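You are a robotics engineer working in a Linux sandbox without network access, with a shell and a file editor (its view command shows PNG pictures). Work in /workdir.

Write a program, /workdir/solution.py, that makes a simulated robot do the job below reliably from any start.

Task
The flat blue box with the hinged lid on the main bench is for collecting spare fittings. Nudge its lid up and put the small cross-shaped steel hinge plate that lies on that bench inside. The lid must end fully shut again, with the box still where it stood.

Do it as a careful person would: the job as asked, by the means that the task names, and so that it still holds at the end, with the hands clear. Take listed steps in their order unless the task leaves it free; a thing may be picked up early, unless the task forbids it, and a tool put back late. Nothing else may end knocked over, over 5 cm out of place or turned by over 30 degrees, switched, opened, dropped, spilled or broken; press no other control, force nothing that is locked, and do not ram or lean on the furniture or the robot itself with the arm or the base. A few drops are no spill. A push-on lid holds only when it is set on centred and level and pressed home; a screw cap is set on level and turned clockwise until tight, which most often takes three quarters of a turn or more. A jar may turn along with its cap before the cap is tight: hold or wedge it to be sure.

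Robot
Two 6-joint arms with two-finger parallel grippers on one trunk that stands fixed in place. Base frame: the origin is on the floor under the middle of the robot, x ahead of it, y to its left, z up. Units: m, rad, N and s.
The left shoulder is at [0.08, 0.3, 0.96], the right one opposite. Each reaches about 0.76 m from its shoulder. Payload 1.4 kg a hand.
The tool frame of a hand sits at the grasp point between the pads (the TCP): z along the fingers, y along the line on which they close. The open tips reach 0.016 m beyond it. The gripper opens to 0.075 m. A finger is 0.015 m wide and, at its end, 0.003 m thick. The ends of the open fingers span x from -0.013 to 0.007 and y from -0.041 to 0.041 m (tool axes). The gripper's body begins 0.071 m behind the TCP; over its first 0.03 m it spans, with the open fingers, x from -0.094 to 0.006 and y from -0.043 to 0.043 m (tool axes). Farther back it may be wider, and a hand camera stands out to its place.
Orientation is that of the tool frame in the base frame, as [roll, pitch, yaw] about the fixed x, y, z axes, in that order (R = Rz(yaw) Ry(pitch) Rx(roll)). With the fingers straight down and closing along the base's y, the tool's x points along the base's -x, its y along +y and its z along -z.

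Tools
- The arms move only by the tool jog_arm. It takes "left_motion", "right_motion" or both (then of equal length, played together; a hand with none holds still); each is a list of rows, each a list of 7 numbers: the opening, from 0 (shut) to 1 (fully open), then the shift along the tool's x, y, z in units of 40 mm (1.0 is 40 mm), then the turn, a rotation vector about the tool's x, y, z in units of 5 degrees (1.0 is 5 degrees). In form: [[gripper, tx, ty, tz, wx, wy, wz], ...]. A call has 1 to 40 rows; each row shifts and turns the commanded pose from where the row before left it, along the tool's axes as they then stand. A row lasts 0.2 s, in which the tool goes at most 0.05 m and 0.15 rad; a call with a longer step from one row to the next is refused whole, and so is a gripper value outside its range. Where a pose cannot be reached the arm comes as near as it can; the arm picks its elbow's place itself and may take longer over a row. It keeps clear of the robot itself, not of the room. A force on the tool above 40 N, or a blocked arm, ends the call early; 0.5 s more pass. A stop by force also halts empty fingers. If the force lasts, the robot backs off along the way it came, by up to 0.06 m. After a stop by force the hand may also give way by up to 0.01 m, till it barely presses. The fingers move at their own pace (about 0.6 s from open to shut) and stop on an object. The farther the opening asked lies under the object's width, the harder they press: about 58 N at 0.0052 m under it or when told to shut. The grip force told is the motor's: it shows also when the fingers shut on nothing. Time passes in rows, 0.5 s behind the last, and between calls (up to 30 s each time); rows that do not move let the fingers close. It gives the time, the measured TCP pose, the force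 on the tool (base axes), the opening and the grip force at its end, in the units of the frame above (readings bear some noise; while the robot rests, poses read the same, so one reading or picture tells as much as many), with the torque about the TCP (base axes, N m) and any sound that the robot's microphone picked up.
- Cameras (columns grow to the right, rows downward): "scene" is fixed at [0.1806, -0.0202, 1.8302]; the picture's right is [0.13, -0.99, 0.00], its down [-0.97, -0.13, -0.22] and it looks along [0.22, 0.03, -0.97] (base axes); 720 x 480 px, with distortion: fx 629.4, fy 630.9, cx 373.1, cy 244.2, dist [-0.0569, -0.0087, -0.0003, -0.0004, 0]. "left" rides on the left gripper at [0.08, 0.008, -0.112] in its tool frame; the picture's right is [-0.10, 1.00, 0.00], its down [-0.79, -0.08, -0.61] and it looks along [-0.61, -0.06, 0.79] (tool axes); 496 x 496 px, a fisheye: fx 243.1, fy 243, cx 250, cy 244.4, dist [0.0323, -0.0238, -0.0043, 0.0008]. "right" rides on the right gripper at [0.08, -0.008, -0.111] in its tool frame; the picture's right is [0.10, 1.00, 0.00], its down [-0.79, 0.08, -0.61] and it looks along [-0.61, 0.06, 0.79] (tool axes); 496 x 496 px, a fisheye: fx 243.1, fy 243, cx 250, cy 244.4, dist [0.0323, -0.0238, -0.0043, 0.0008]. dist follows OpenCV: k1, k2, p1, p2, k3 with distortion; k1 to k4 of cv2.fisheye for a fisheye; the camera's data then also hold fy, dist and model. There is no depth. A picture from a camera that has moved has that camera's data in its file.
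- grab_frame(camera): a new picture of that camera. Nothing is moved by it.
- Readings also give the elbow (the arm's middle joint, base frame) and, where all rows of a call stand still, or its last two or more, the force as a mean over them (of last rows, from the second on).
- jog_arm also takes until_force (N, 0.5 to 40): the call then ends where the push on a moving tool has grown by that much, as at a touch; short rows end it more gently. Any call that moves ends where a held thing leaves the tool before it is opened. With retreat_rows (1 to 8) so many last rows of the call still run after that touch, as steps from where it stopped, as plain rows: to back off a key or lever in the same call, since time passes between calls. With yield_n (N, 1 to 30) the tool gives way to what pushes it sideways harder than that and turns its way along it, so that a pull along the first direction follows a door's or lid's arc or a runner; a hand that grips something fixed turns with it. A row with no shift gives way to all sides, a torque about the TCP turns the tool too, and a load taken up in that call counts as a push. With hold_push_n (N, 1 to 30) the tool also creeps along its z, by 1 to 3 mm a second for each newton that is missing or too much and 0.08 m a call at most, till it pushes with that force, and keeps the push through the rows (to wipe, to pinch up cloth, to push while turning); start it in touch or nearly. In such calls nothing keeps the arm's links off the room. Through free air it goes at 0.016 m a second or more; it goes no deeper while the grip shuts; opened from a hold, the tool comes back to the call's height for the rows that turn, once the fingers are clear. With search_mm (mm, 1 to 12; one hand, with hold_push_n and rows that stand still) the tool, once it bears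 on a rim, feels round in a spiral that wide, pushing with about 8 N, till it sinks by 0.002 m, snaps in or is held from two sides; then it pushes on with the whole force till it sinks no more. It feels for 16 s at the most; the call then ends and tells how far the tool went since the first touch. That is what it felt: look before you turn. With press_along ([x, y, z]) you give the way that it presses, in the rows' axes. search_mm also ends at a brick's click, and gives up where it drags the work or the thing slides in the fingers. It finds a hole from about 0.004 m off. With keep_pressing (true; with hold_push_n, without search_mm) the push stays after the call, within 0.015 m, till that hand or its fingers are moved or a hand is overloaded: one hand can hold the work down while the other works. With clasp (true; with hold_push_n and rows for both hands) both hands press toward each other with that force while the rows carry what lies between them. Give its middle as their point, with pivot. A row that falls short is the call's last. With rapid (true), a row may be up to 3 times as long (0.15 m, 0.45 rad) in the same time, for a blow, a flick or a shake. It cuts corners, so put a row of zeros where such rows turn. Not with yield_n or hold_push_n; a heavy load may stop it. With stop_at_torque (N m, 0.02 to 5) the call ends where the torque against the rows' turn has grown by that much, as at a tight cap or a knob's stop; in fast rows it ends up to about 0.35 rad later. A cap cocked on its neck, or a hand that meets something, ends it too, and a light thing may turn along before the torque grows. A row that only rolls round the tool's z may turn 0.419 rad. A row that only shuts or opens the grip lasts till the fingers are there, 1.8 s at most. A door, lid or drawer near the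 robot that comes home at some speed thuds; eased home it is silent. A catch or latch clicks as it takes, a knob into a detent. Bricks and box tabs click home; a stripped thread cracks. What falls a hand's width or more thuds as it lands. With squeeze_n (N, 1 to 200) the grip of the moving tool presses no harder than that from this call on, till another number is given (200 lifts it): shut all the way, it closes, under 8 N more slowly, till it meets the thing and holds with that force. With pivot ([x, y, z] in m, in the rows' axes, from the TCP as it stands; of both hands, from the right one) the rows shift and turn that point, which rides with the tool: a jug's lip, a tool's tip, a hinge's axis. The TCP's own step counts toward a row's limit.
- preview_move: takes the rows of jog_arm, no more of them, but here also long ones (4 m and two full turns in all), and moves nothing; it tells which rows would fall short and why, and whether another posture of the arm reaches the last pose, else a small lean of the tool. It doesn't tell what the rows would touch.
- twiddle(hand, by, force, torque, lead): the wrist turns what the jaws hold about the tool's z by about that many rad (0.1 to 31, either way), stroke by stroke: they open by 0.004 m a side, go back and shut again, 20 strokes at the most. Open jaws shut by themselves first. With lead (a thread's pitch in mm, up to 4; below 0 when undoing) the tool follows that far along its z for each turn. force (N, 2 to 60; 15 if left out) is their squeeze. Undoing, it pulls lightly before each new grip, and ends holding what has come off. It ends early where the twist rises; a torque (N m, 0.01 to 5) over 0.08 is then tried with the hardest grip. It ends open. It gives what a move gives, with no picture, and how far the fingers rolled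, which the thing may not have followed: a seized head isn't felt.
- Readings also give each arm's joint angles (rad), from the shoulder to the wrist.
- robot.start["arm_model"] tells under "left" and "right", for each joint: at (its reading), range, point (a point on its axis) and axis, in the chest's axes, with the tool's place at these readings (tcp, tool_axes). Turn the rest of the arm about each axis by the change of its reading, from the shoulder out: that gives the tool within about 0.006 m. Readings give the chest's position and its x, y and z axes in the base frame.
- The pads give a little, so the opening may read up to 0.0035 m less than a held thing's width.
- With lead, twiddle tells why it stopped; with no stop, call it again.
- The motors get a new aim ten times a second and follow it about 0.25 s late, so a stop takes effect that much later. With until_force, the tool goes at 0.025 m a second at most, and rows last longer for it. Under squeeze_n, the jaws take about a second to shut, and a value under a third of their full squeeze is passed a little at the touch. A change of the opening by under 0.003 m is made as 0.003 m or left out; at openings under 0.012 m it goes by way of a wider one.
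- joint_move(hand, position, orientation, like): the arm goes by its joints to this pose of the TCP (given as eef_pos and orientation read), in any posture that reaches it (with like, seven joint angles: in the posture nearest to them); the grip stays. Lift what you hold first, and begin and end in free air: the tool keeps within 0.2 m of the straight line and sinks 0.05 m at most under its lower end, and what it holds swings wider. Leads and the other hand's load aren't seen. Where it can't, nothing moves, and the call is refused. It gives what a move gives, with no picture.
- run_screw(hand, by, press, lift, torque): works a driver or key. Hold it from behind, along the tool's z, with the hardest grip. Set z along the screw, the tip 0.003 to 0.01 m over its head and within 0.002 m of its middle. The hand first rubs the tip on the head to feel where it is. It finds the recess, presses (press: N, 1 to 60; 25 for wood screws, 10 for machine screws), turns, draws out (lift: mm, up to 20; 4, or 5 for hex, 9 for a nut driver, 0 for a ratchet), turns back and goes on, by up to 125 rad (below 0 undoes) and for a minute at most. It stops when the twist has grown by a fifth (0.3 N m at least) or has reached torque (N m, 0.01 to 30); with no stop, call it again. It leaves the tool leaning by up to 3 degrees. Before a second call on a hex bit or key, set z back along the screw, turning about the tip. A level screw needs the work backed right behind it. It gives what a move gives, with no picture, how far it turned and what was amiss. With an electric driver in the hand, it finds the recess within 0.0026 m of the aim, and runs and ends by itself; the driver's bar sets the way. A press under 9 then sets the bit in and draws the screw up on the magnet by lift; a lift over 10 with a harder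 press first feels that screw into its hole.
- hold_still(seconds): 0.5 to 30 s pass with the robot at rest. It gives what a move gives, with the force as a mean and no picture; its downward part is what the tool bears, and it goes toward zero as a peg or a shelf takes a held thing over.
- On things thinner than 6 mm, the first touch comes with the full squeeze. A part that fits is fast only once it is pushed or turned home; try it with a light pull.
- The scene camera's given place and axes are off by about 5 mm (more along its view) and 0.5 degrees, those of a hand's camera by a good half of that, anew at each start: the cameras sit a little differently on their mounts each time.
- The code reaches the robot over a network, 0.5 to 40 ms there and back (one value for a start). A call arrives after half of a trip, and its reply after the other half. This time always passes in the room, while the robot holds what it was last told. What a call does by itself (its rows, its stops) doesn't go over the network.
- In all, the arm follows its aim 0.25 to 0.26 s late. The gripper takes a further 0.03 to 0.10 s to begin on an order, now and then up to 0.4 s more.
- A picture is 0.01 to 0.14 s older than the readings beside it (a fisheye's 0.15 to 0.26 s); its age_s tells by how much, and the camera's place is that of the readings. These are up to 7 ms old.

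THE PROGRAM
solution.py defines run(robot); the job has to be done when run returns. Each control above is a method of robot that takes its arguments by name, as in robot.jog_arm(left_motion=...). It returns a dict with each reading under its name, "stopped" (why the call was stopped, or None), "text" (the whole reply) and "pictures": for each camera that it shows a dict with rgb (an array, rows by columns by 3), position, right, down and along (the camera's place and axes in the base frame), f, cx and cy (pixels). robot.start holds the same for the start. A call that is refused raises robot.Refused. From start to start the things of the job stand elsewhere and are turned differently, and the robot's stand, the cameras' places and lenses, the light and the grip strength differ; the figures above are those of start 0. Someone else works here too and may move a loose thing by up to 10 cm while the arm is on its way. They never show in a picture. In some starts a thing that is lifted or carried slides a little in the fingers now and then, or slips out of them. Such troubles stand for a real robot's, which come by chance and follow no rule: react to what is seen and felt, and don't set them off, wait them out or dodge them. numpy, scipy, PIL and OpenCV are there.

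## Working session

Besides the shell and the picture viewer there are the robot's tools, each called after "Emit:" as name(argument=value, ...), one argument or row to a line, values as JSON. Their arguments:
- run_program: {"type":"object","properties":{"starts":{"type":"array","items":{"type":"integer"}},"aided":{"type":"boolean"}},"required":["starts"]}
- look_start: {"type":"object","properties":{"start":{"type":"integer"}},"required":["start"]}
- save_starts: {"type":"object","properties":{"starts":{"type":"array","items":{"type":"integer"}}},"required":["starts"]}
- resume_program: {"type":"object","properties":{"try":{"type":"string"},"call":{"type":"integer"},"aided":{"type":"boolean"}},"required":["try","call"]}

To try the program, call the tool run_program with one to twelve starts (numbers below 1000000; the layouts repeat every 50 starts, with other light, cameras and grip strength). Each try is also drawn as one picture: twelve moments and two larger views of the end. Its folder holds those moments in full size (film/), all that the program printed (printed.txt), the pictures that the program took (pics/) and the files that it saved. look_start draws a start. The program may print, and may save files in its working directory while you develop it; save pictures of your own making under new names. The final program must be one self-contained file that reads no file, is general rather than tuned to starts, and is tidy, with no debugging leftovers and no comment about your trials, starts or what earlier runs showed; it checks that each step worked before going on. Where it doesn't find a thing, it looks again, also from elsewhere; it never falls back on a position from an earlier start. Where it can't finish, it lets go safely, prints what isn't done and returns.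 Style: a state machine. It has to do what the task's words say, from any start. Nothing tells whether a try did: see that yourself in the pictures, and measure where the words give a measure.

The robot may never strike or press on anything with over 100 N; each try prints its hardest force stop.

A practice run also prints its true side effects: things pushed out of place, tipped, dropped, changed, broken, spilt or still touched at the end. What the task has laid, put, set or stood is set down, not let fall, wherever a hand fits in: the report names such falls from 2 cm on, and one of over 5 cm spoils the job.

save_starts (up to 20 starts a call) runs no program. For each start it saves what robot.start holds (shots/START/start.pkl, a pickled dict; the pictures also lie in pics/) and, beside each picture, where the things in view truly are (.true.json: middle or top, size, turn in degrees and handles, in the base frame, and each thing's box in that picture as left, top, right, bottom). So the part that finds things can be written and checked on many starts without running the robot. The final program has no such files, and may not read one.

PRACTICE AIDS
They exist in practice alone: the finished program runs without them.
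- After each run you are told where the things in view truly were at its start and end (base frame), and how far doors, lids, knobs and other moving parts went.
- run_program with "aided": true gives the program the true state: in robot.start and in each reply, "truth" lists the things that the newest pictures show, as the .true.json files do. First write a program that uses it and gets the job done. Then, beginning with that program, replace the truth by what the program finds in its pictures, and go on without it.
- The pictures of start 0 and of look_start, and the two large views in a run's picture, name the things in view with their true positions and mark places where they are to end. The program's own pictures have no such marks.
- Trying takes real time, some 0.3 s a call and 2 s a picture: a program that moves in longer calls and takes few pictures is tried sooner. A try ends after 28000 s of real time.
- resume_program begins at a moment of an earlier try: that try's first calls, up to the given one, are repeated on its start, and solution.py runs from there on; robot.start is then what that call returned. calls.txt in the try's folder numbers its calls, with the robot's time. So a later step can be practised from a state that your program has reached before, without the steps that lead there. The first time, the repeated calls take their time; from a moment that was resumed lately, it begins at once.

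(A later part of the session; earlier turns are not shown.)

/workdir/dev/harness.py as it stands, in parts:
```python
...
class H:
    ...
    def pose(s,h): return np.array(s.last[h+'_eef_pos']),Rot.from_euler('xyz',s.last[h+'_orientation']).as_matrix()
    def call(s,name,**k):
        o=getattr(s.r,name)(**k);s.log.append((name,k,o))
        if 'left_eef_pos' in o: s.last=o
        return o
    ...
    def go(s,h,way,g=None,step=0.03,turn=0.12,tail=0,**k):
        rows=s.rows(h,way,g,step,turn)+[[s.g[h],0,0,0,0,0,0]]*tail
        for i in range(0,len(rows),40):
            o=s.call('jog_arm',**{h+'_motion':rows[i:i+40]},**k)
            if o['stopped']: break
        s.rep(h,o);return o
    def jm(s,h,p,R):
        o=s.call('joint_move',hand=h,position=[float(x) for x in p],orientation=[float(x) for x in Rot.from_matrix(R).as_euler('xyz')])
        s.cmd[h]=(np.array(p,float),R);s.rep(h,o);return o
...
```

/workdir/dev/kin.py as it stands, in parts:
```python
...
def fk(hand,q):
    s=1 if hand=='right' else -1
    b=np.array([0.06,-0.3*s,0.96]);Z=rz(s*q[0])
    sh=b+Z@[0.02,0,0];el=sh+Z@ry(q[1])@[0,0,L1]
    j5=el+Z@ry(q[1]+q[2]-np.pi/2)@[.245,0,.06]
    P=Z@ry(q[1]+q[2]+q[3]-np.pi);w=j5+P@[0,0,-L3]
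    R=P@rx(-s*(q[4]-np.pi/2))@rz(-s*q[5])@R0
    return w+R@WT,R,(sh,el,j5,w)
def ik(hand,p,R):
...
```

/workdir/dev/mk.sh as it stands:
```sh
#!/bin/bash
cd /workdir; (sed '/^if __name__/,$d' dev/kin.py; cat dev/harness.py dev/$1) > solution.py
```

View /workdir/dev/c.png

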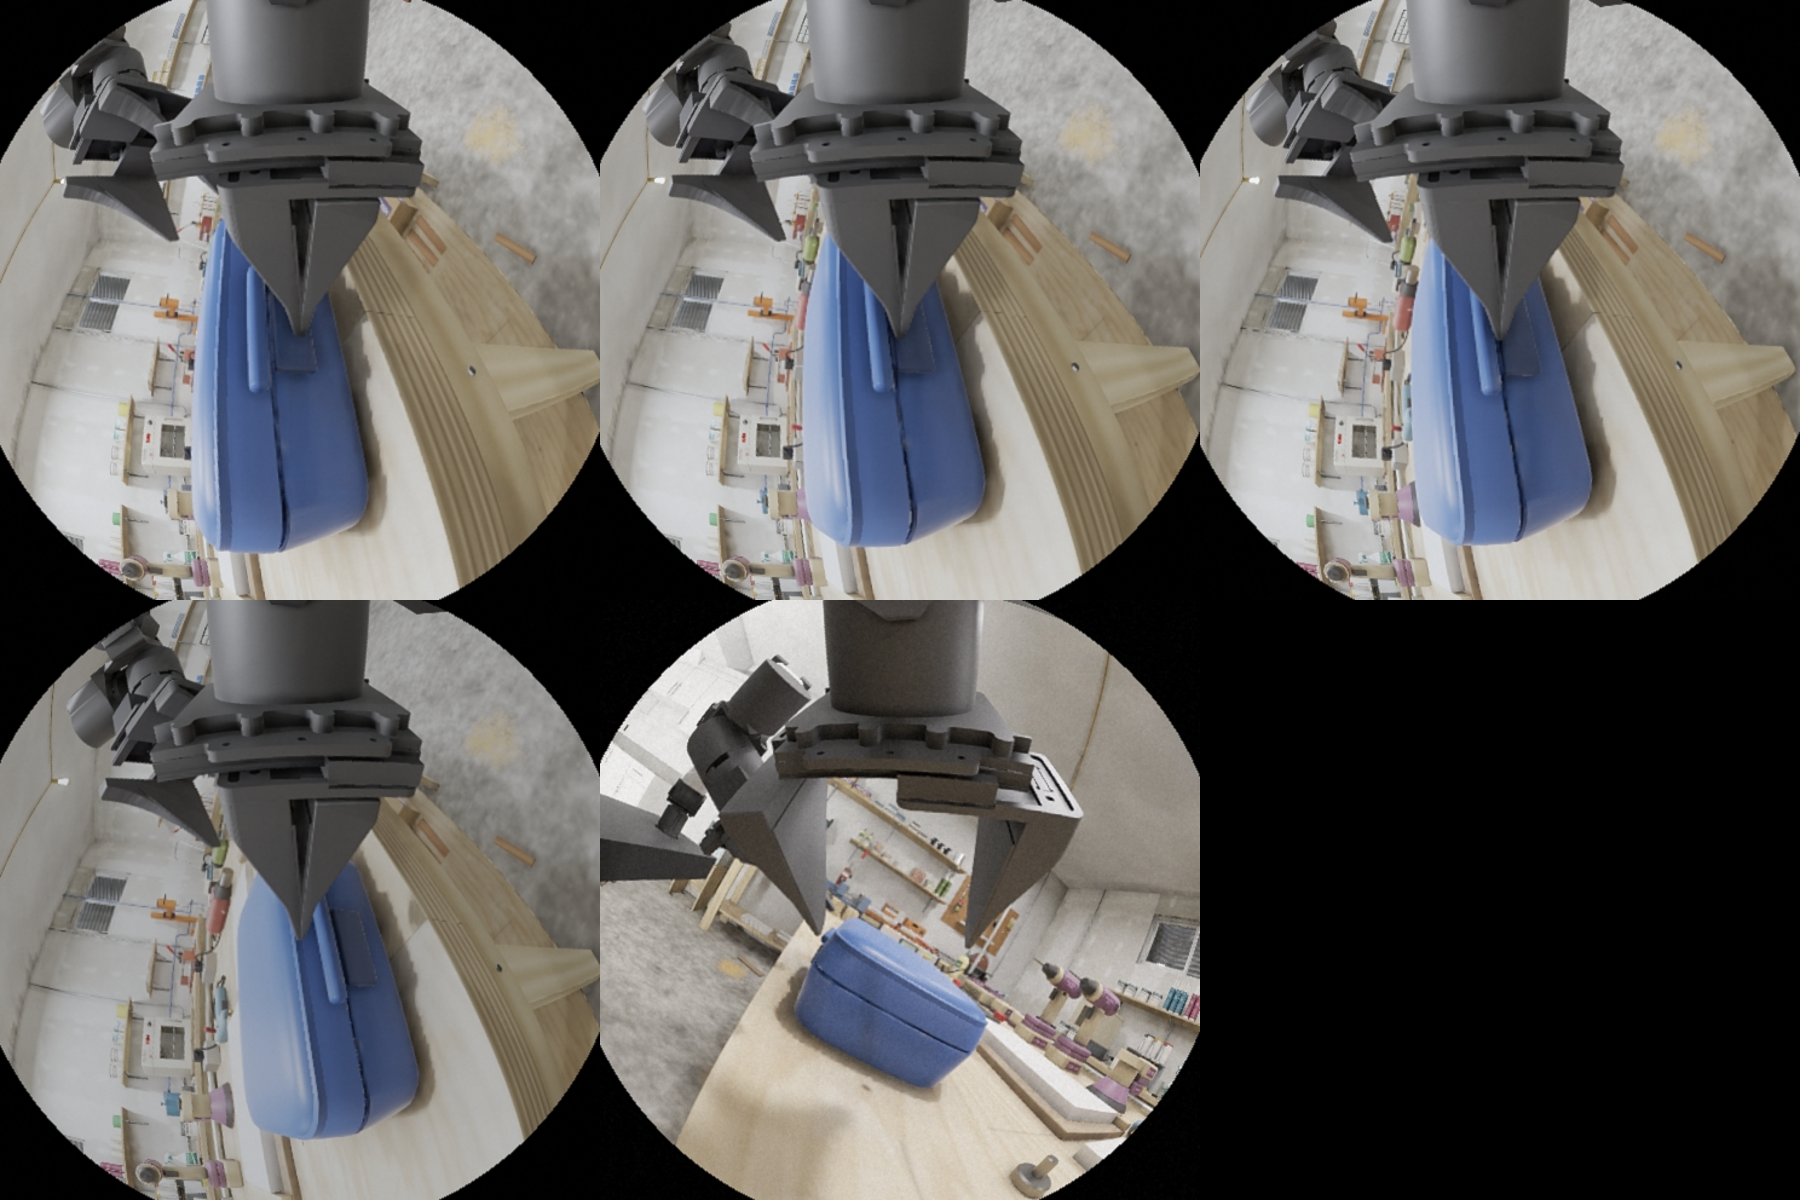

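```bash
cd /workdir; cat > dev/vis0.py <<'E'
import numpy as np,cv2,pickle,json
from scipy.spatial.transform import Rotation as Rot
from scipy.optimize import least_squares
class Cam:
    def __init__(s,pic):
        s.rgb=pic['rgb'];s.p=np.array(pic['position'],float)
        U,_,V=np.linalg.svd(np.c_[pic['right'],pic['down'],pic['along']]);s.R=U@V
        s.K=np.array([[pic['f'],0,pic['cx']],[0,pic.get('fy',pic['f']),pic['cy']],[0,0,1.]]);s.D=np.array(pic['dist'],float);s.fish=pic['model']=='fisheye';s.f=pic['f']
    def rays(s,uv):
        uv=np.asarray(uv,float).reshape(-1,2)
        if s.fish:
            x=(uv-s.K[:2,2])/s.K.diagonal()[:2];rd=np.linalg.norm(x,axis=1)+1e-12;th=rd.copy();k=s.D
            for _ in range(12):
                t=th*th;th=rd/(1+t*(k[0]+t*(k[1]+t*(k[2]+t*k[3]))))
            return np.c_[x*(np.sin(th)/rd)[:,None],np.cos(th)]
        x=cv2.undistortPoints(uv[:,None],s.K,s.D)[:,0];r=np.c_[x,np.ones(len(x))];return r/np.linalg.norm(r,axis=1)[:,None]
    def pix(s,X):
        X=np.asarray(X,float).reshape(-1,3)
        if s.fish:
            r=np.linalg.norm(X[:,:2],axis=1)+1e-12;th=np.arctan2(r,X[:,2]);t=th*th;k=s.D
            x=X[:,:2]*(th*(1+t*(k[0]+t*(k[1]+t*(k[2]+t*k[3]))))/r)[:,None]
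            return x*s.K.diagonal()[:2]+s.K[:2,2]
        return cv2.projectPoints(X,np.zeros(3),np.zeros(3),s.K,s.D)[0][:,0]
def chroma(rgb):
    f=cv2.GaussianBlur(rgb.astype(np.float32),(0,0),0.7)
    return (f[...,2]-f[...,0])/(f[...,2]+f[...,0]+20)
if __name__=='__main__':
    ims=[]
    L=pickle.load(open('/workdir/runs/004_start22/log.pkl','rb'))
    P=[p for _,_,o in L[1:] for p in o.get('pictures',{}).values()]
    P=[P[0],P[2],P[3]]+[pickle.load(open(f'/workdir/shots/{s}/start.pkl','rb'))['pictures'][c] for s,c in[(3,'scene'),(11,'scene'),(24,'scene'),(11,'right'),(16,'right'),(10,'right')]]
    for p in P:
        c=chroma(p['rgb']);ims.append(cv2.resize(cv2.applyColorMap(np.clip((c+.3)/.8*255,0,255).astype(np.uint8),cv2.COLORMAP_JET),(500,450)))
    cv2.imwrite('/workdir/dev/c.png',np.vstack([np.hstack(ims[i:i+3]) for i in(0,3,6)]))
E
python3 dev/vis0.py
```

```text
(no output)
```

View /workdir/dev/c.png

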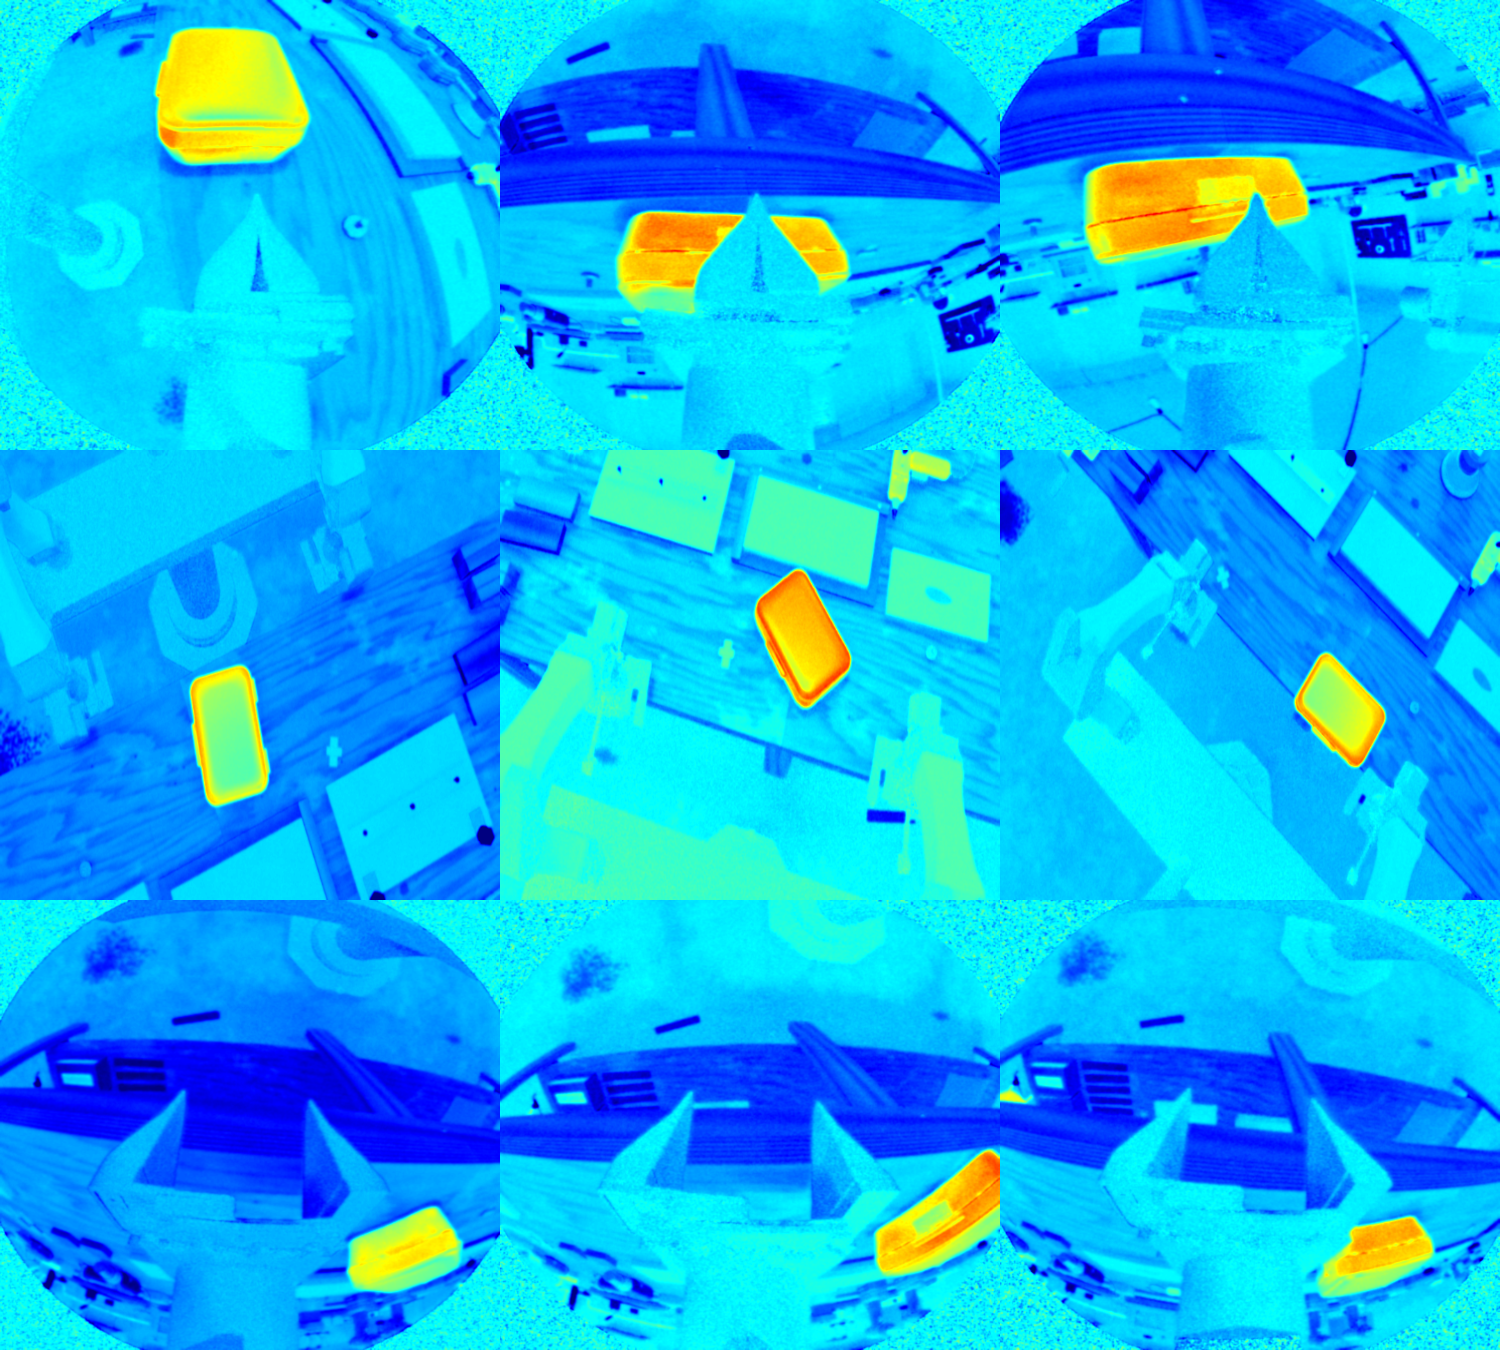

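```bash
cd /workdir; cat > dev/shape.py <<'E'
from vis0 import *
import glob,sys
from scipy.ndimage import map_coordinates,gaussian_filter1d
def outline(cam,centre_px):
    c=chroma(cam.rgb);f=cam.rgb.astype(np.float32)
    bright=f.sum(2)>60
    neutral=np.median(c[bright & (c>np.median(c[bright]))&(c<np.median(c[bright])+.15)])
    m=cv2.morphologyEx(((c>neutral+0.13)&bright).astype(np.uint8),cv2.MORPH_OPEN,np.ones((3,3)))
    n,lab,st,ce=cv2.connectedComponentsWithStats(m)
    out=[]
    big=st[1:,4].max()
    d=cv2.GaussianBlur(f[...,2]-f[...,0],(0,0),0.6);lum=f.mean(2)
    for i in range(1,n):
        if st[i,4]<0.2*big: continue
        ct=max(cv2.findContours((lab==i).astype(np.uint8),cv2.RETR_EXTERNAL,cv2.CHAIN_APPROX_NONE)[0],key=len)[:,0].astype(float)
        sm=gaussian_filter1d(ct,2.5,axis=0,mode='wrap');tg=np.roll(sm,-1,0)-np.roll(sm,1,0);tg/=np.linalg.norm(tg,axis=1)[:,None]+1e-9
        nr=np.c_[-tg[:,1],tg[:,0]]
        s=np.arange(-3.5,4.01,.25);P=sm[:,None]+nr[:,None]*s[None,:,None]
        pr=map_coordinates(d,[P[...,1],P[...,0]],order=1,mode='nearest');lo=map_coordinates(lum,[P[...,1],P[...,0]],order=1,mode='nearest')
        g=np.clip(pr[:,:-1]-pr[:,1:],0,None)**2;e=(g*(s[:-1]+.125)).sum(1)/(g.sum(1)+1e-9)
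        pts=sm+nr*e[:,None]
        ok=(pr[:,0]-pr[:,-1]>15)&(lo[:,-1]>85)&(pts.min(1)>4)&(pts[:,0]<f.shape[1]-5)&(pts[:,1]<f.shape[0]-5)
        out.append(pts[ok])
    return np.vstack(out)
PH=np.radians(np.arange(0,91,9.))
def body(par):
    a,b,r=0.105,0.069,par[0]
    rings=[(0,par[1]),(0.003,par[2]),(0.008,par[3]),(0.042,0),(0.045,par[4]),(par[5],par[6]),(par[7]-0.006,par[8]),(par[7]-0.002,par[9]),(par[7],par[10])]
    P=[]
    for w,d in rings:
        rr=max(r-d*par[11],0.003)
        q=np.c_[a-d-rr+rr*np.cos(PH),b-d-rr+rr*np.sin(PH),np.full(len(PH),w)]
        P+=[q*[sx,sy,1] for sx in(1,-1) for sy in(1,-1)]
    return np.vstack(P)
def bar(u0,u1,v,w,r):
    t=np.linspace(0,2*np.pi,12,endpoint=False)
    return np.vstack([np.c_[np.full(12,u),v+r*np.cos(t),w+r*np.sin(t)] for u in(u0,u1)])
def parts(par):
    return [body(par),bar(-par[12],par[12],par[13],par[14],0.003),bar(par[15],par[16],-0.071,0.044,par[17]),bar(-par[16],-par[15],-0.071,0.044,par[17])]
def cone(X,rays):
    m=X.mean(0);m/=np.linalg.norm(m);a=np.cross(m,[.3,.9,.1]);a/=np.linalg.norm(a);b=np.cross(m,a)
    g=np.c_[X@a,X@b]/np.maximum(X@m,1e-3)[:,None]
    V=X[cv2.convexHull((g*1000).astype(np.float32),returnPoints=False)[:,0]]
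    N=np.cross(V,np.roll(V,-1,0));N/=np.linalg.norm(N,axis=1)[:,None]+1e-15;N*=-np.sign(N@m)[:,None]
    return (rays@N.T).max(1),V
def tocam(v,x,P):
    R=Rot.from_rotvec(x[3:6]).as_matrix()@v['R'];return P@R.T+v['t']+x[:3]
def res(v,x,PP): return np.min([cone(tocam(v,x,P),v['rays'])[0] for P in PP],0)*v['cam'].f
def view(pic,things):
    B=[x for x in things if x['name']=='lunch box' and 'centre' in x][0];L=[x for x in things if x['name']=='lunch box lid'][0]
    ax=np.array(L['handles'][0])-L['pivot'];yaw=np.arctan2(ax[1],ax[0]);Rb=Rot.from_euler('z',yaw-np.pi/2).as_matrix();c=np.r_[B['centre'][:2],0.88]
    cam=Cam(pic);pts=outline(cam,None)[::2]
    return dict(cam=cam,R=cam.R.T@Rb,t=cam.R.T@(c-cam.p),pts=pts,rays=cam.rays(pts),c=c,Rb=Rb)
def fitpose(v,PP,x0=None):
    sg=np.array([.02]*3+[.08]*3) if v['cam'].fish else np.array([.006,.006,.008]+[.01]*3)
    x=np.zeros(6) if x0 is None else x0
    for sc in((8,3,1) if x0 is None else (0.7,)):
        x=least_squares(lambda x:np.r_[res(v,x,PP),x/sg],x,loss='cauchy',f_scale=sc,x_scale=sg,diff_step=None,jac=lambda x:jac(lambda y:np.r_[res(v,y,PP),y/sg],x),max_nfev=20).x
    return x
def jac(f,x,h=1e-4):
    f0=f(x);return np.array([(f(x+h*e)-f0)/h for e in np.eye(len(x))]).T
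def draw(v,x,PP,Z=2):
    im=cv2.resize(v['cam'].rgb[...,::-1].copy(),None,fx=Z,fy=Z,interpolation=cv2.INTER_CUBIC)
    for P in PP:
        V=cone(tocam(v,x,P),v['rays'])[1];V=np.vstack([np.linspace(p,q,8) for p,q in zip(V,np.roll(V,-1,0))])
        cv2.polylines(im,[((v['cam'].pix(V)+.5)*Z*16-8).astype(np.int32)],True,(0,0,255),1,cv2.LINE_AA,4)
    for p in v['pts']: cv2.circle(im,tuple(((p+.5)*Z).astype(int)),1,(0,255,0),-1)
    return im
PAR=np.array([.025,.012,.008,.006,0.0,.068,.002,.082,.012,.02,.035,1.0,.035,.072,.05,.05,.085,.003])
if __name__=='__main__':
    V=[]
    for r in('004_start22','005_start22'):
        L=pickle.load(open(f'/workdir/runs/{r}/log.pkl','rb'))
        V+=[view(p,L[0][2]['truth']) for _,_,o in L[1:] for p in o.get('pictures',{}).values()]
    nh=len(V)
    for s in(0,1,2,3,4,8,9,10,13,17,20,21,25,31,37,44):
        V.append(view(pickle.load(open(f'/workdir/shots/{s}/start.pkl','rb'))['pictures']['scene'],json.load(open(f'/workdir/shots/{s}/pics/000_scene.true.json'))['things']))
    par=PAR.copy();X=[fitpose(v,parts(par)) for v in V]
    ps=np.full(len(par),.005);ps[11]=.3
    for it in range(8):
        Hs=np.diag(1/ps**2);g=(par-PAR)/ps**2;keep=[]
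        PP=parts(par);PPd=[parts(par+1e-4*e*(ps/.005)) for e in np.eye(len(par))]
        tot=[]
        for v,x in zip(V,X):
            sg=np.array([.02]*3+[.08]*3) if v['cam'].fish else np.array([.006,.006,.008]+[.01]*3)
            r=res(v,x,PP);w=1/(1+(r/.7)**2);tot.append(np.median(abs(r)))
            Jx=jac(lambda y:res(v,y,PP),x);Jp=np.array([(res(v,x,Q)-r) for Q in PPd]).T/(1e-4*ps/.005)
            A=Jx.T@(w[:,None]*Jx)+np.diag(1/sg**2);B=Jx.T@(w[:,None]*Jp);b=Jx.T@(w*r)+x/sg**2
            Hs+=Jp.T@(w[:,None]*Jp)-B.T@np.linalg.solve(A,B);g+=Jp.T@(w*r)-B.T@np.linalg.solve(A,b);keep.append((A,B,b))
        dp=-np.linalg.solve(Hs,g);par+=dp
        X=[x-np.linalg.solve(A,b+B@dp) for x,(A,B,b) in zip(X,keep)]
        X=[fitpose(v,parts(par),x) for v,x in zip(V,X)]
    print(np.round(tot,2));print(list(np.round(par,4)))
    for v,x in zip(V,X): print(np.round(x[:3]*1e3,1),np.degrees(x[3:]).round(1))
    ims=[cv2.resize(draw(v,x,parts(par)),(600,600),interpolation=cv2.INTER_AREA) for v,x in list(zip(V,X))[:nh]]
    ims+=[np.zeros((600,600,3),np.uint8)]*(9-len(ims))
    cv2.imwrite('/workdir/dev/c.png',np.vstack([np.hstack(ims[i:i+3]) for i in(0,3,6)]))
E
cd dev; time python3 shape.py
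```

```text
[0.17 0.33 0.38 0.22 0.22 0.59 0.33 0.09 0.14 0.09 0.12 0.14 0.12 0.07
 0.19 0.11 0.05 0.07 0.14 0.12 0.09 0.08 0.12]
[np.float64(0.025), np.float64(0.008), np.float64(0.0068), np.float64(0.006), np.float64(-0.0), np.float64(0.0676), np.float64(0.002), np.float64(0.0744), np.float64(0.0025), np.float64(0.0094), np.float64(0.0379), np.float64(0.2278), np.float64(0.0342), np.float64(0.0727), np.float64(0.0495), np.float64(0.0407), np.float64(0.0801), np.float64(0.0033)]
[12.1 -3.3  4.7] [ 0.6 -3.2  3.8]
[-7.6 -6.8  7.9] [ 0.5 -1.9  3.9]
[-6.5 -5.2  5.8] [ 2.9 -3.   4.9]
[ -2.  -12.2   7.4] [2.2 0.6 6.3]
[-7.4  2.   1.3] [-0.3 -0.6 -0.5]
[-5.3  3.1  7. ] [-11.6  -4.5  -1.2]
[ 9.3 -4.9  5.6] [-0.1 -2.8  4.8]
[17.6  2.4 -3.1] [0.4 0.  0.2]
[-6.1 16.3  4.8] [-1.1 -0.1  0.1]
[ 9.1 -6.  14.3] [-0.1  0.   0.1]
[-4.1 -0.3  8.8] [-0.1 -0.3 -0.4]
[-6.8 -3.7  8.1] [ 0.1 -0.2  0.1]
[-2.6  5.2  3.5] [ 0.1 -0.2 -0.1]
[-2.5 -3.6  4.8] [0.  0.  0.9]
[ 8.  -7.1  6.7] [-0.1  0.2 -0.1]
[-5.  -4.6 -0.5] [ 0. -0.  0.]
[-1.5  1.5  9.5] [ 0.   0.  -0.2]
[ 0.7 -4.1  9.1] [ 0.1  0.1 -0.3]
[-2.9 -1.7  5.7] [ 0.1 -0.   0. ]
[-2.2  7.4 11.5] [ 0.  -0.2  0.7]
[-11.3  -2.5   6.5] [0.3 0.2 0.2]
[-4.7  3.9 11.8] [ 0. -0. -0.]
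[0.4 7.7 8.7] [-0.  -0.  -0.2]
real	0m10.653s
user	0m10.631s
sys	0m0.232s
```

View /workdir/dev/c.png

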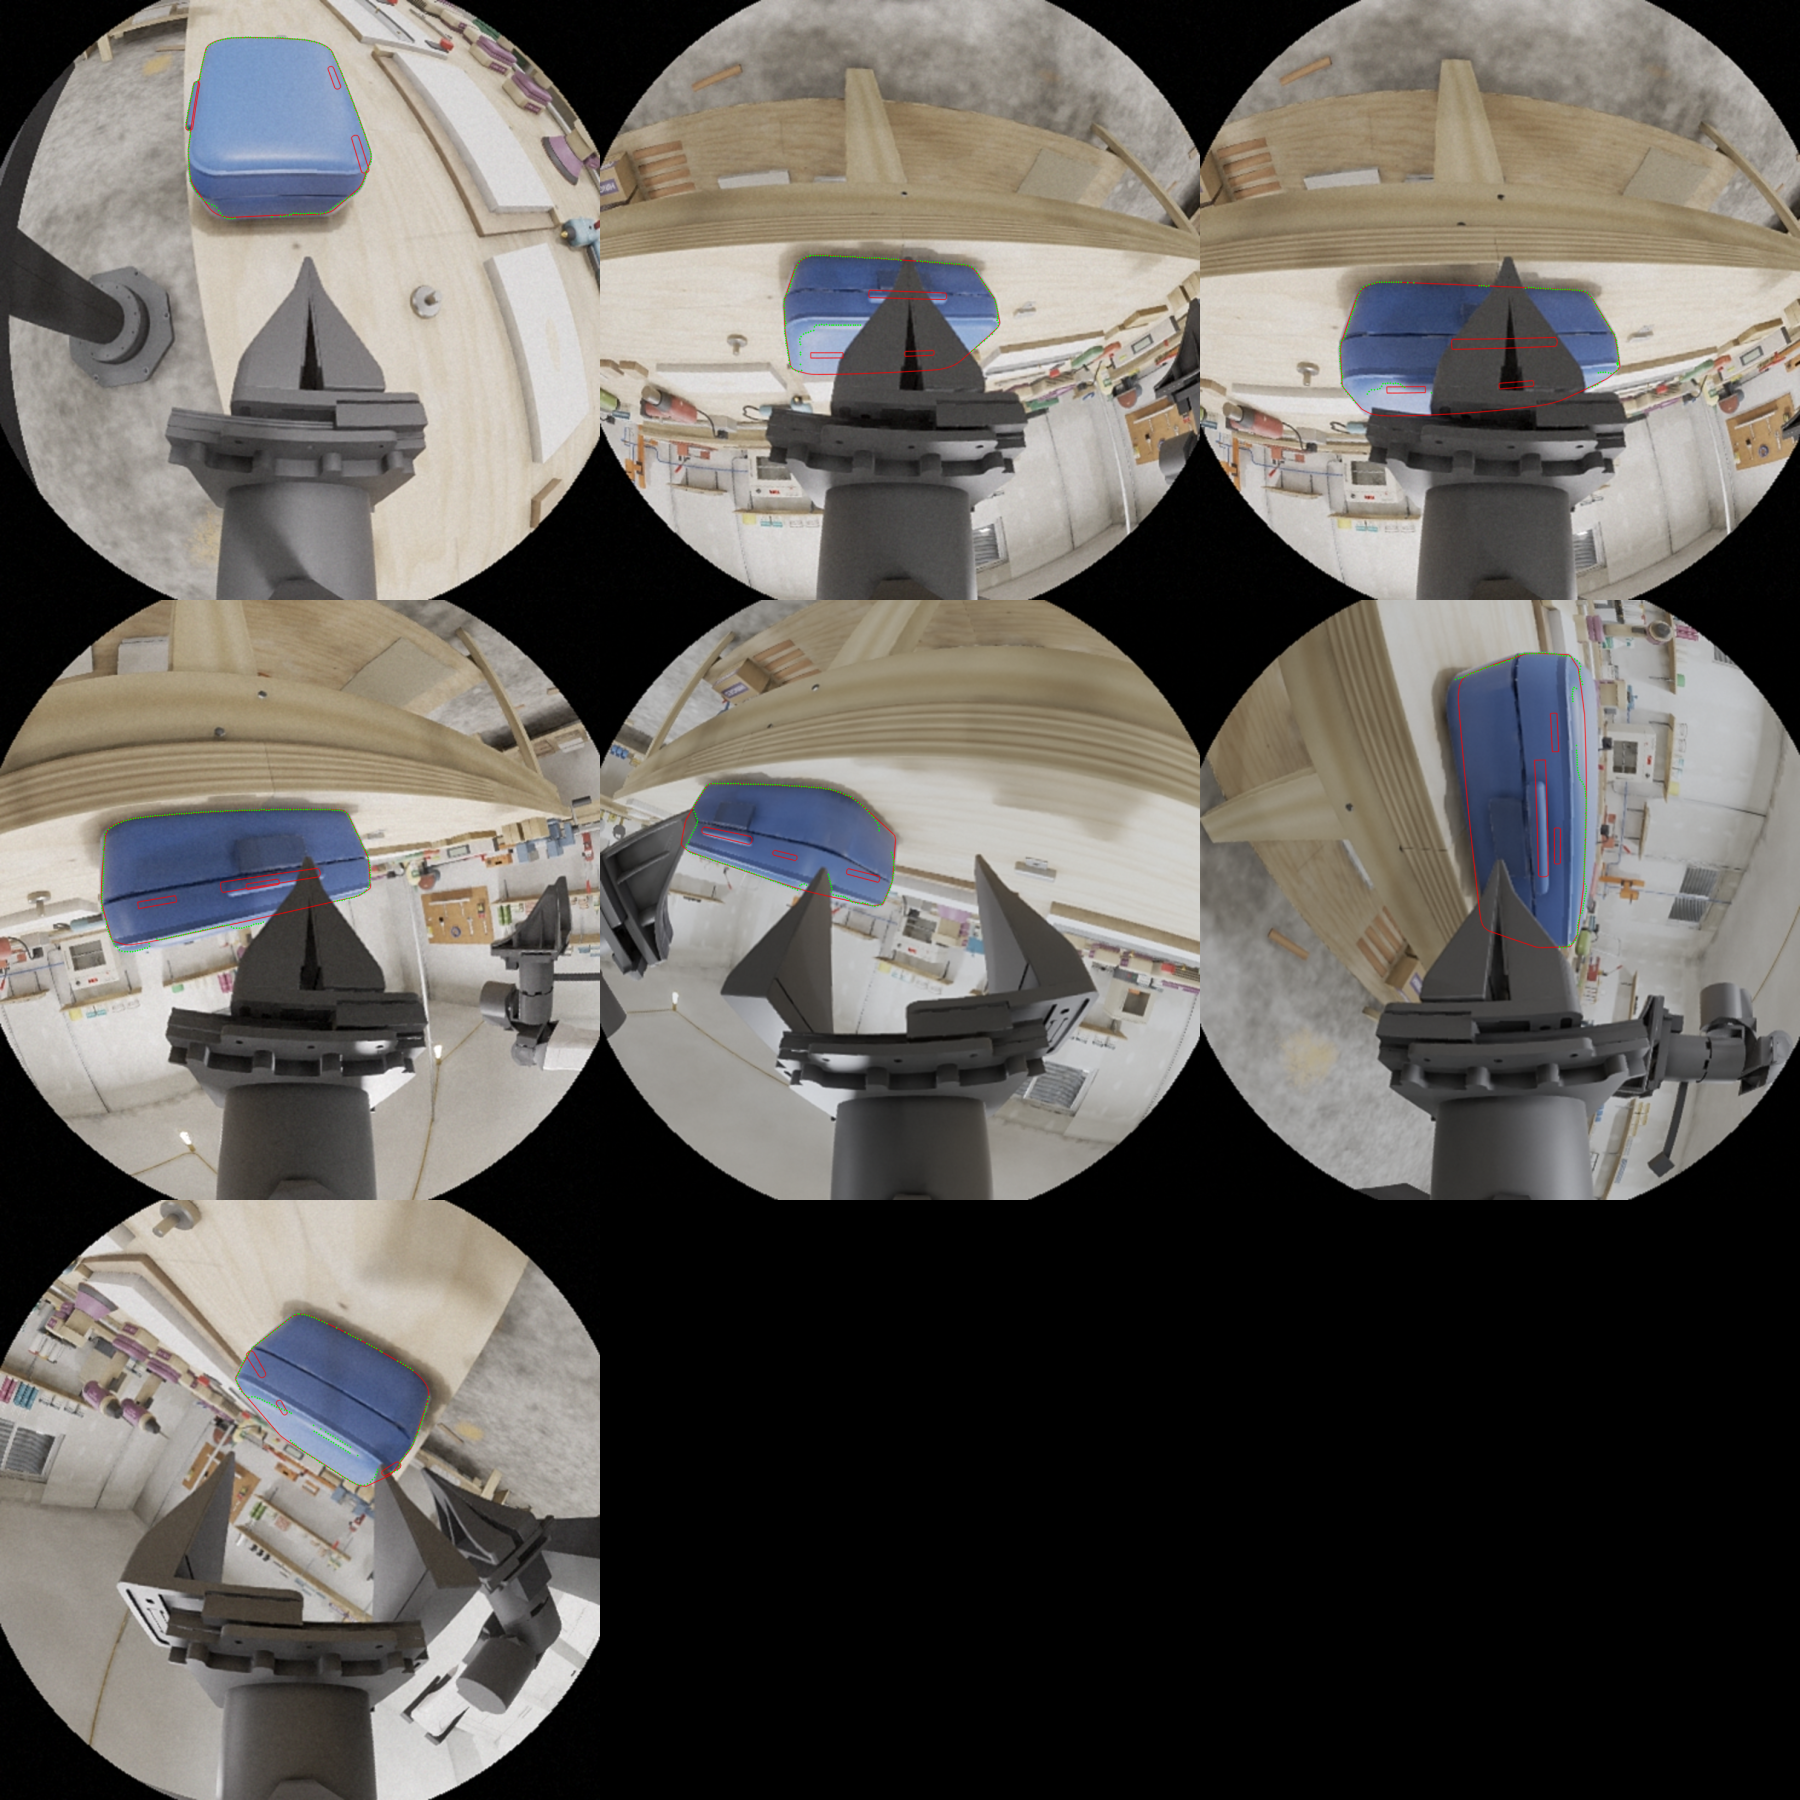

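```bash
cd /workdir/dev; cat > stat.py <<'E'
from vis0 import *
A=[]
for s in range(50):
    d=pickle.load(open(f'/workdir/shots/{s}/start.pkl','rb'))
    for h in('left','right'):
        p=d['pictures'][h];c=chroma(p['rgb'])
        A.append([p['f'],p['cx'],p['cy'],np.median(c[420:470,215:285]),np.median(p['rgb'][420:470,215:285]),np.percentile(c[p['rgb'].sum(2)>150],70),*p['dist']])
        if s<3:
            R=Rot.from_euler('xyz',d[h+'_orientation']).as_matrix();cam=Cam(p);print(h,R.T@(cam.p-d[h+'_eef_pos']),(R.T@cam.R).round(3).tolist())
A=np.array(A);np.set_printoptions(precision=3,suppress=True,linewidth=200);print(np.percentile(A,[0,5,50,95,100],axis=0));print(np.std(A[:,3]-A[:,5]))
E
mv stat.py stat1.py; python3 stat1.py
python3 - <<'E'
import pickle,cv2,numpy as np
ims=[]
for s in range(8):
    d=pickle.load(open(f'/workdir/shots/{s}/start.pkl','rb'))
    ims.append(d['pictures']['left' if s<4 else 'right']['rgb'][180:430,70:430,::-1])
cv2.imwrite('/workdir/dev/c.png',np.vstack([np.hstack(ims[:4]),np.hstack(ims[4:])]))
E
```

```text
left [ 0.08038193  0.00790704 -0.11153746] [[-0.098, -0.787, -0.609], [0.995, -0.076, -0.061], [0.001, -0.612, 0.791]]
right [ 0.07996856 -0.00798174 -0.11098527] [[0.099, -0.787, -0.609], [0.995, 0.079, 0.059], [0.002, -0.612, 0.791]]
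left [ 0.08017401  0.00769841 -0.11141374] [[-0.1, -0.786, -0.61], [0.995, -0.08, -0.06], [-0.002, -0.613, 0.79]]
right [ 0.08034959 -0.00789594 -0.11166556] [[0.096, -0.787, -0.609], [0.995, 0.074, 0.061], [-0.003, -0.613, 0.79]]
left [ 0.07979211  0.00795809 -0.11138267] [[-0.096, -0.788, -0.609], [0.995, -0.076, -0.059], [0.0, -0.611, 0.791]]
right [ 0.07988888 -0.00810773 -0.11150897] [[0.098, -0.788, -0.608], [0.995, 0.077, 0.061], [-0.001, -0.611, 0.792]]
[[243.1   250.    244.4    -0.111  45.     -0.133   0.032  -0.024  -0.004   0.001]
 [243.1   250.    244.4    -0.059  55.95   -0.076   0.032  -0.024  -0.004   0.001]
 [243.1   250.    244.4    -0.025  71.5    -0.042   0.032  -0.024  -0.004   0.001]
 [243.1   250.    244.4     0.005  87.05   -0.012   0.032  -0.024  -0.004   0.001]
 [243.1   250.    244.4     0.076  94.      0.062   0.032  -0.024  -0.004   0.001]]
0.007864195585928425
```

View /workdir/dev/c.png

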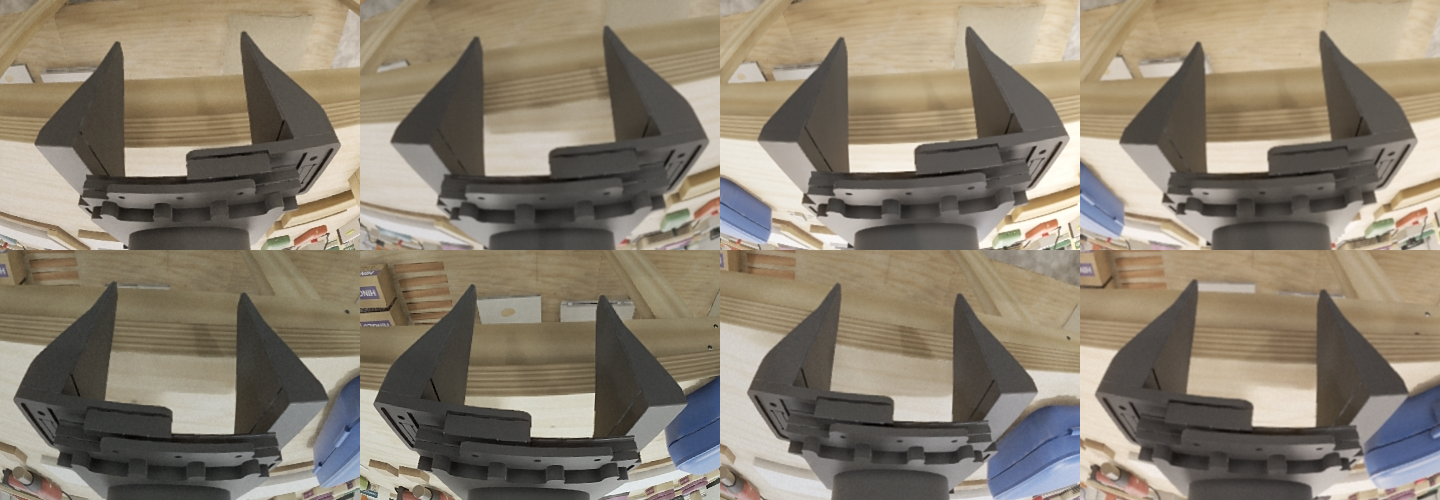

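```bash
cd /workdir; cat > dev/e4.py <<'E'
def run(robot):
    h=H(robot);D=[]
    rng=np.random.default_rng(0)
    try:
        for a in('left','right'):
            p,R=h.cmd[a];o=h.go(a,[(p+[0,0,.10],R)])
        for a,q0 in (('left',[.4,.3,1.6,.3,1.9,-.5]),('right',[.2,.9,.9,.2,1.3,.6])):
            q=np.array(q0);p,R,_=fk(a,q);print(p);h.jm(a,p,R)
            for k in range(40):
                dq=rng.choice([-1,1],6)*rng.choice([.004,.01,.02,.05],6)
                q=q+dq-0.1*(q-q0);p,R,_=fk(a,q)
                rows=h.rows(a,[(p,R)],step=0.02 if k%2 else 0.004)
                o=h.call('jog_arm',**{a+'_motion':rows})
                D.append((a,q.copy(),ik(a,*h.pose(a))[0],o[a+'_ft_force']))
            h.jm(a,*fk(a,[0,.1,1.6,.6,1.57,0])[:2])
    finally: pickle.dump(D,open('fr.pkl','wb'))
E
dev/mk.sh e4.py; cd dev; python3 -c "
from kin import *
print(fk('left',[.4,.3,1.6,.3,1.9,-.5])[0],fk('right',[.2,.9,.9,.2,1.3,.6])[0],fk('left',[0,.1,1.6,.6,1.57,0])[0])"
```

```text
[0.55668431 0.17004879 1.02641399] [ 0.70389508 -0.09966039  0.99913796] [0.50692135 0.29986757 1.05769697]
```

```bash
cd /workdir; sed -i 's/\[.4,.3,1.6,.3,1.9,-.5\]/[.3,.2,1.5,.3,1.8,-.5]/; s/\[.2,.9,.9,.2,1.3,.6\]/[.2,.65,.9,.2,1.3,.6]/' dev/e4.py; dev/mk.sh e4.py
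```

```text
(no output)
```

Emit:
run_program(
  starts=[22,48],
)

```text
start 22: the program ran to its end; ended at 114 s after 86 calls; force stops 0; side effects: none; picture: runs/007_start22/film.png
truly, at the start (base frame, m): hinge plate middle [0.598, 0.165, 0.884], turned 180.0 degrees; round knob middle [0.635, -0.258, 0.892], turned 90.0 degrees; lunch box middle [0.536, -0.06, 0.901], turned -97.0 degrees; lunch box lid middle [0.533, -0.06, 0.947], turned to -0.0 degrees (shut 0.0, open 105.0); freshly glued block middle [0.51, 0.69, 0.905], turned -88.0 degrees; filled trim board middle [0.8, -0.35, 0.889], turned -88.0 degrees; freshly glued block middle [0.57, 0.69, 0.905], turned -90.0 degrees; dark pine sample middle [0.675, 0.64, 0.89], turned -87.0 degrees; mitred return piece middle [0.77, -0.55, 0.889], turned -90.0 degrees; middle runner screw middle [0.84, 0.35, 0.91], slid to 0.0 (shut 0.0, open 0.014)
truly, at the end (base frame, m): hinge plate middle [0.598, 0.165, 0.884], turned 180.0 degrees; round knob middle [0.635, -0.258, 0.892], turned 90.0 degrees; lunch box lid middle [0.533, -0.06, 0.947], turned to -0.0 degrees (shut 0.0, open 105.0); lunch box middle [0.536, -0.06, 0.901], turned -97.0 degrees; filled trim board middle [0.8, -0.35, 0.889], turned -88.0 degrees; middle runner screw middle [0.84, 0.35, 0.91], slid to 0.0 (shut 0.0, open 0.014); mitred return piece middle [0.77, -0.55, 0.889], turned -90.0 degrees; dark pine sample middle [0.675, 0.64, 0.89], turned -87.0 degrees; freshly glued block middle [0.51, 0.69, 0.905], turned -88.0 degrees; freshly glued block middle [0.57, 0.69, 0.905], turned -90.0 degrees; pale pine sample middle [0.75, 0.63, 0.89], turned -90.0 degrees
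truly, parts that move: lunch box lid turns from 0 (shut) to 105 (open) degrees: -0 at the start, -0 to -0 on the way, -0 at the end; middle runner screw slides from 0 (shut) to 14 (open) mm: 0 at the start, 0 to 0 on the way, 0 at the end; glue gun switch turns from -25 (shut) to 25 (open) degrees: -25 at the start, -25 to -25 on the way, -25 at the end; glue gun trigger slides from 0 (shut) to 9 (open) mm: -0 at the start, -0 to -0 on the way, -0 at the end; cordless drill chuck turns from 0 (shut) to 360 (open) degrees: 0 at the start, 0 to 0 on the way, 0 at the end
1 left t 1.3 p [0.3953 0.3022 0.98  ] err mm [-2.3 -0.4 -5. ] deg [ 0.1  0.9 -0. ] F [-3.5, 0.8, -2.5] w 0.075 stop None [] 
2 right t 2.7 p [ 0.3957 -0.3031  0.9785] err mm [-1.2  0.  -6. ] deg [-0.   0.8  0. ] F [-1.5, -0.3, -2.2] w 0.075 stop None [] 
[0.5714 0.2029 1.1154]
3 left t 3.8 p [0.5734 0.2017 1.1117] err mm [ 2.  -1.2 -3.7] deg [-0.2  0.4  0. ] F [7.8, -1.8, 4.2] w 0.075 stop None [] 
44 left t 55.8 p [0.5088 0.3002 1.0563] err mm [ 1.9  0.3 -1.4] deg [ 0.4  0.2 -0.1] F [7.5, -0.9, 3.5] w 0.075 stop None [] 
[ 0.6746 -0.1056  1.1589]
45 right t 56.9 p [ 0.6729 -0.1073  1.1629] err mm [-1.7 -1.7  4. ] deg [-0.3 -0.3 -0.2] F [-14.1, -2.7, -5.8] w 0.075 stop None [] 
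86 right t 114.3 p [ 0.5111 -0.2987  1.057 ] err mm [ 4.2  1.2 -0.7] deg [ 0.4 -0.2  0.1] F [5.9, 0.8, 2.1] w 0.075 stop None []

start 48: the program ran to its end; ended at 116 s after 86 calls; force stops 0; side effects: none; picture: runs/007_start48/film.png
truly, at the start (base frame, m): hinge plate middle [0.545, 0.022, 0.884], turned -97.0 degrees; lunch box top [0.465, -0.11, 0.884], turned -178.0 degrees; lunch box middle [0.465, -0.11, 0.901], turned -178.0 degrees; lunch box lid middle [0.465, -0.108, 0.947], turned to -0.0 degrees (shut 0.0, open 105.0); round knob middle [0.585, -0.375, 0.892], turned 90.0 degrees; freshly glued block middle [0.46, 0.59, 0.905], turned -88.0 degrees; freshly glued block middle [0.52, 0.59, 0.905], turned -90.0 degrees; dark pine sample middle [0.625, 0.54, 0.89], turned -87.0 degrees
truly, at the end (base frame, m): hinge plate middle [0.545, 0.022, 0.884], turned -97.0 degrees; lunch box top [0.465, -0.11, 0.884], turned -178.0 degrees; round knob middle [0.585, -0.375, 0.892], turned 90.0 degrees; lunch box lid middle [0.465, -0.108, 0.947], turned to -0.0 degrees (shut 0.0, open 105.0); lunch box middle [0.465, -0.11, 0.901], turned -178.0 degrees; dark pine sample middle [0.625, 0.54, 0.89], turned -87.0 degrees; middle runner screw middle [0.79, 0.25, 0.91], slid to 0.0 (shut 0.0, open 0.014); freshly glued block middle [0.52, 0.59, 0.905], turned -90.0 degrees; freshly glued block middle [0.46, 0.59, 0.905], turned -88.0 degrees; filled trim board middle [0.75, -0.45, 0.889], turned -88.0 degrees; pale pine sample middle [0.7, 0.53, 0.89], turned -90.0 degrees; right runner screw middle [0.79, 0.14, 0.896], slid to 0.014 (shut 0.0, open 0.014); marked drawer front middle [0.79, -0.13, 0.901], turned -90.0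 degrees; mitred return piece middle [0.72, -0.65, 0.889], turned -90.0 degrees; moisture meter middle [0.862, 0.509, 0.894], turned -84.0 degrees
truly, parts that move: lunch box lid turns from 0 (shut) to 105 (open) degrees: -0 at the start, -0 to -0 on the way, -0 at the end; middle runner screw slides from 0 (shut) to 14 (open) mm: 0 at the start, 0 to 0 on the way, 0 at the end; right runner screw slides from 0 (shut) to 14 (open) mm: 14 at the start, 14 to 14 on the way, 14 at the end; cordless screwdriver chuck turns from 0 (shut) to 360 (open) degrees: -0 at the start, -0 to -0 on the way, -0 at the end; moisture meter switch turns from -25 (shut) to 25 (open) degrees: -25 at the start, -25 to -25 on the way, -25 at the end; cordless drill chuck turns from 0 (shut) to 360 (open) degrees: 0 at the start, 0 to 0 on the way, 0 at the end; sander paddle switch slides from 0 (shut) to 5 (open) mm: -0 at the start, -0 to -0 on the way, -0 at the end; glue gun switch turns from -25 (shut) to 25 (open) degrees: -25 at the start, -25 to -25 on the way, -25 at the end
1 left t 1.4 p [0.3047 0.303  0.9805] err mm [-1.9  0.8 -4.1] deg [-0.   0.7  0.1] F [-0.5, -0.8, -1.8] w 0.0749 stop None [] 
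2 right t 2.7 p [ 0.3056 -0.2991  0.9805] err mm [-0.2  0.9 -3.5] deg [0.  0.9 0.2] F [-1.3, -0.6, -2.9] w 0.0749 stop None [] 
[0.5714 0.2029 1.1154]
3 left t 3.8 p [0.5699 0.2027 1.1162] err mm [-1.5 -0.2  0.8] deg [-0.3 -0.1 -0.1] F [-7.5, 3.1, -5.2] w 0.0749 stop None [] 
44 left t 56.8 p [0.5096 0.3004 1.0537] err mm [ 2.7  0.5 -4. ] deg [0.4 0.4 0. ] F [0.6, -1.0, -1.5] w 0.0749 stop None [] 
[ 0.6746 -0.1056  1.1589]
45 right t 58.1 p [ 0.6728 -0.1076  1.1636] err mm [-1.8 -2.   4.7] deg [-0.4 -0.5 -0.5] F [-12.1, -2.6, -6.1] w 0.0749 stop None [] 
86 right t 116.5 p [ 0.5118 -0.2988  1.0585] err mm [4.9 1.1 0.8] deg [ 0.4 -0.5  0.2] F [6.6, 2.1, 2.9] w 0.0749 stop None []
```

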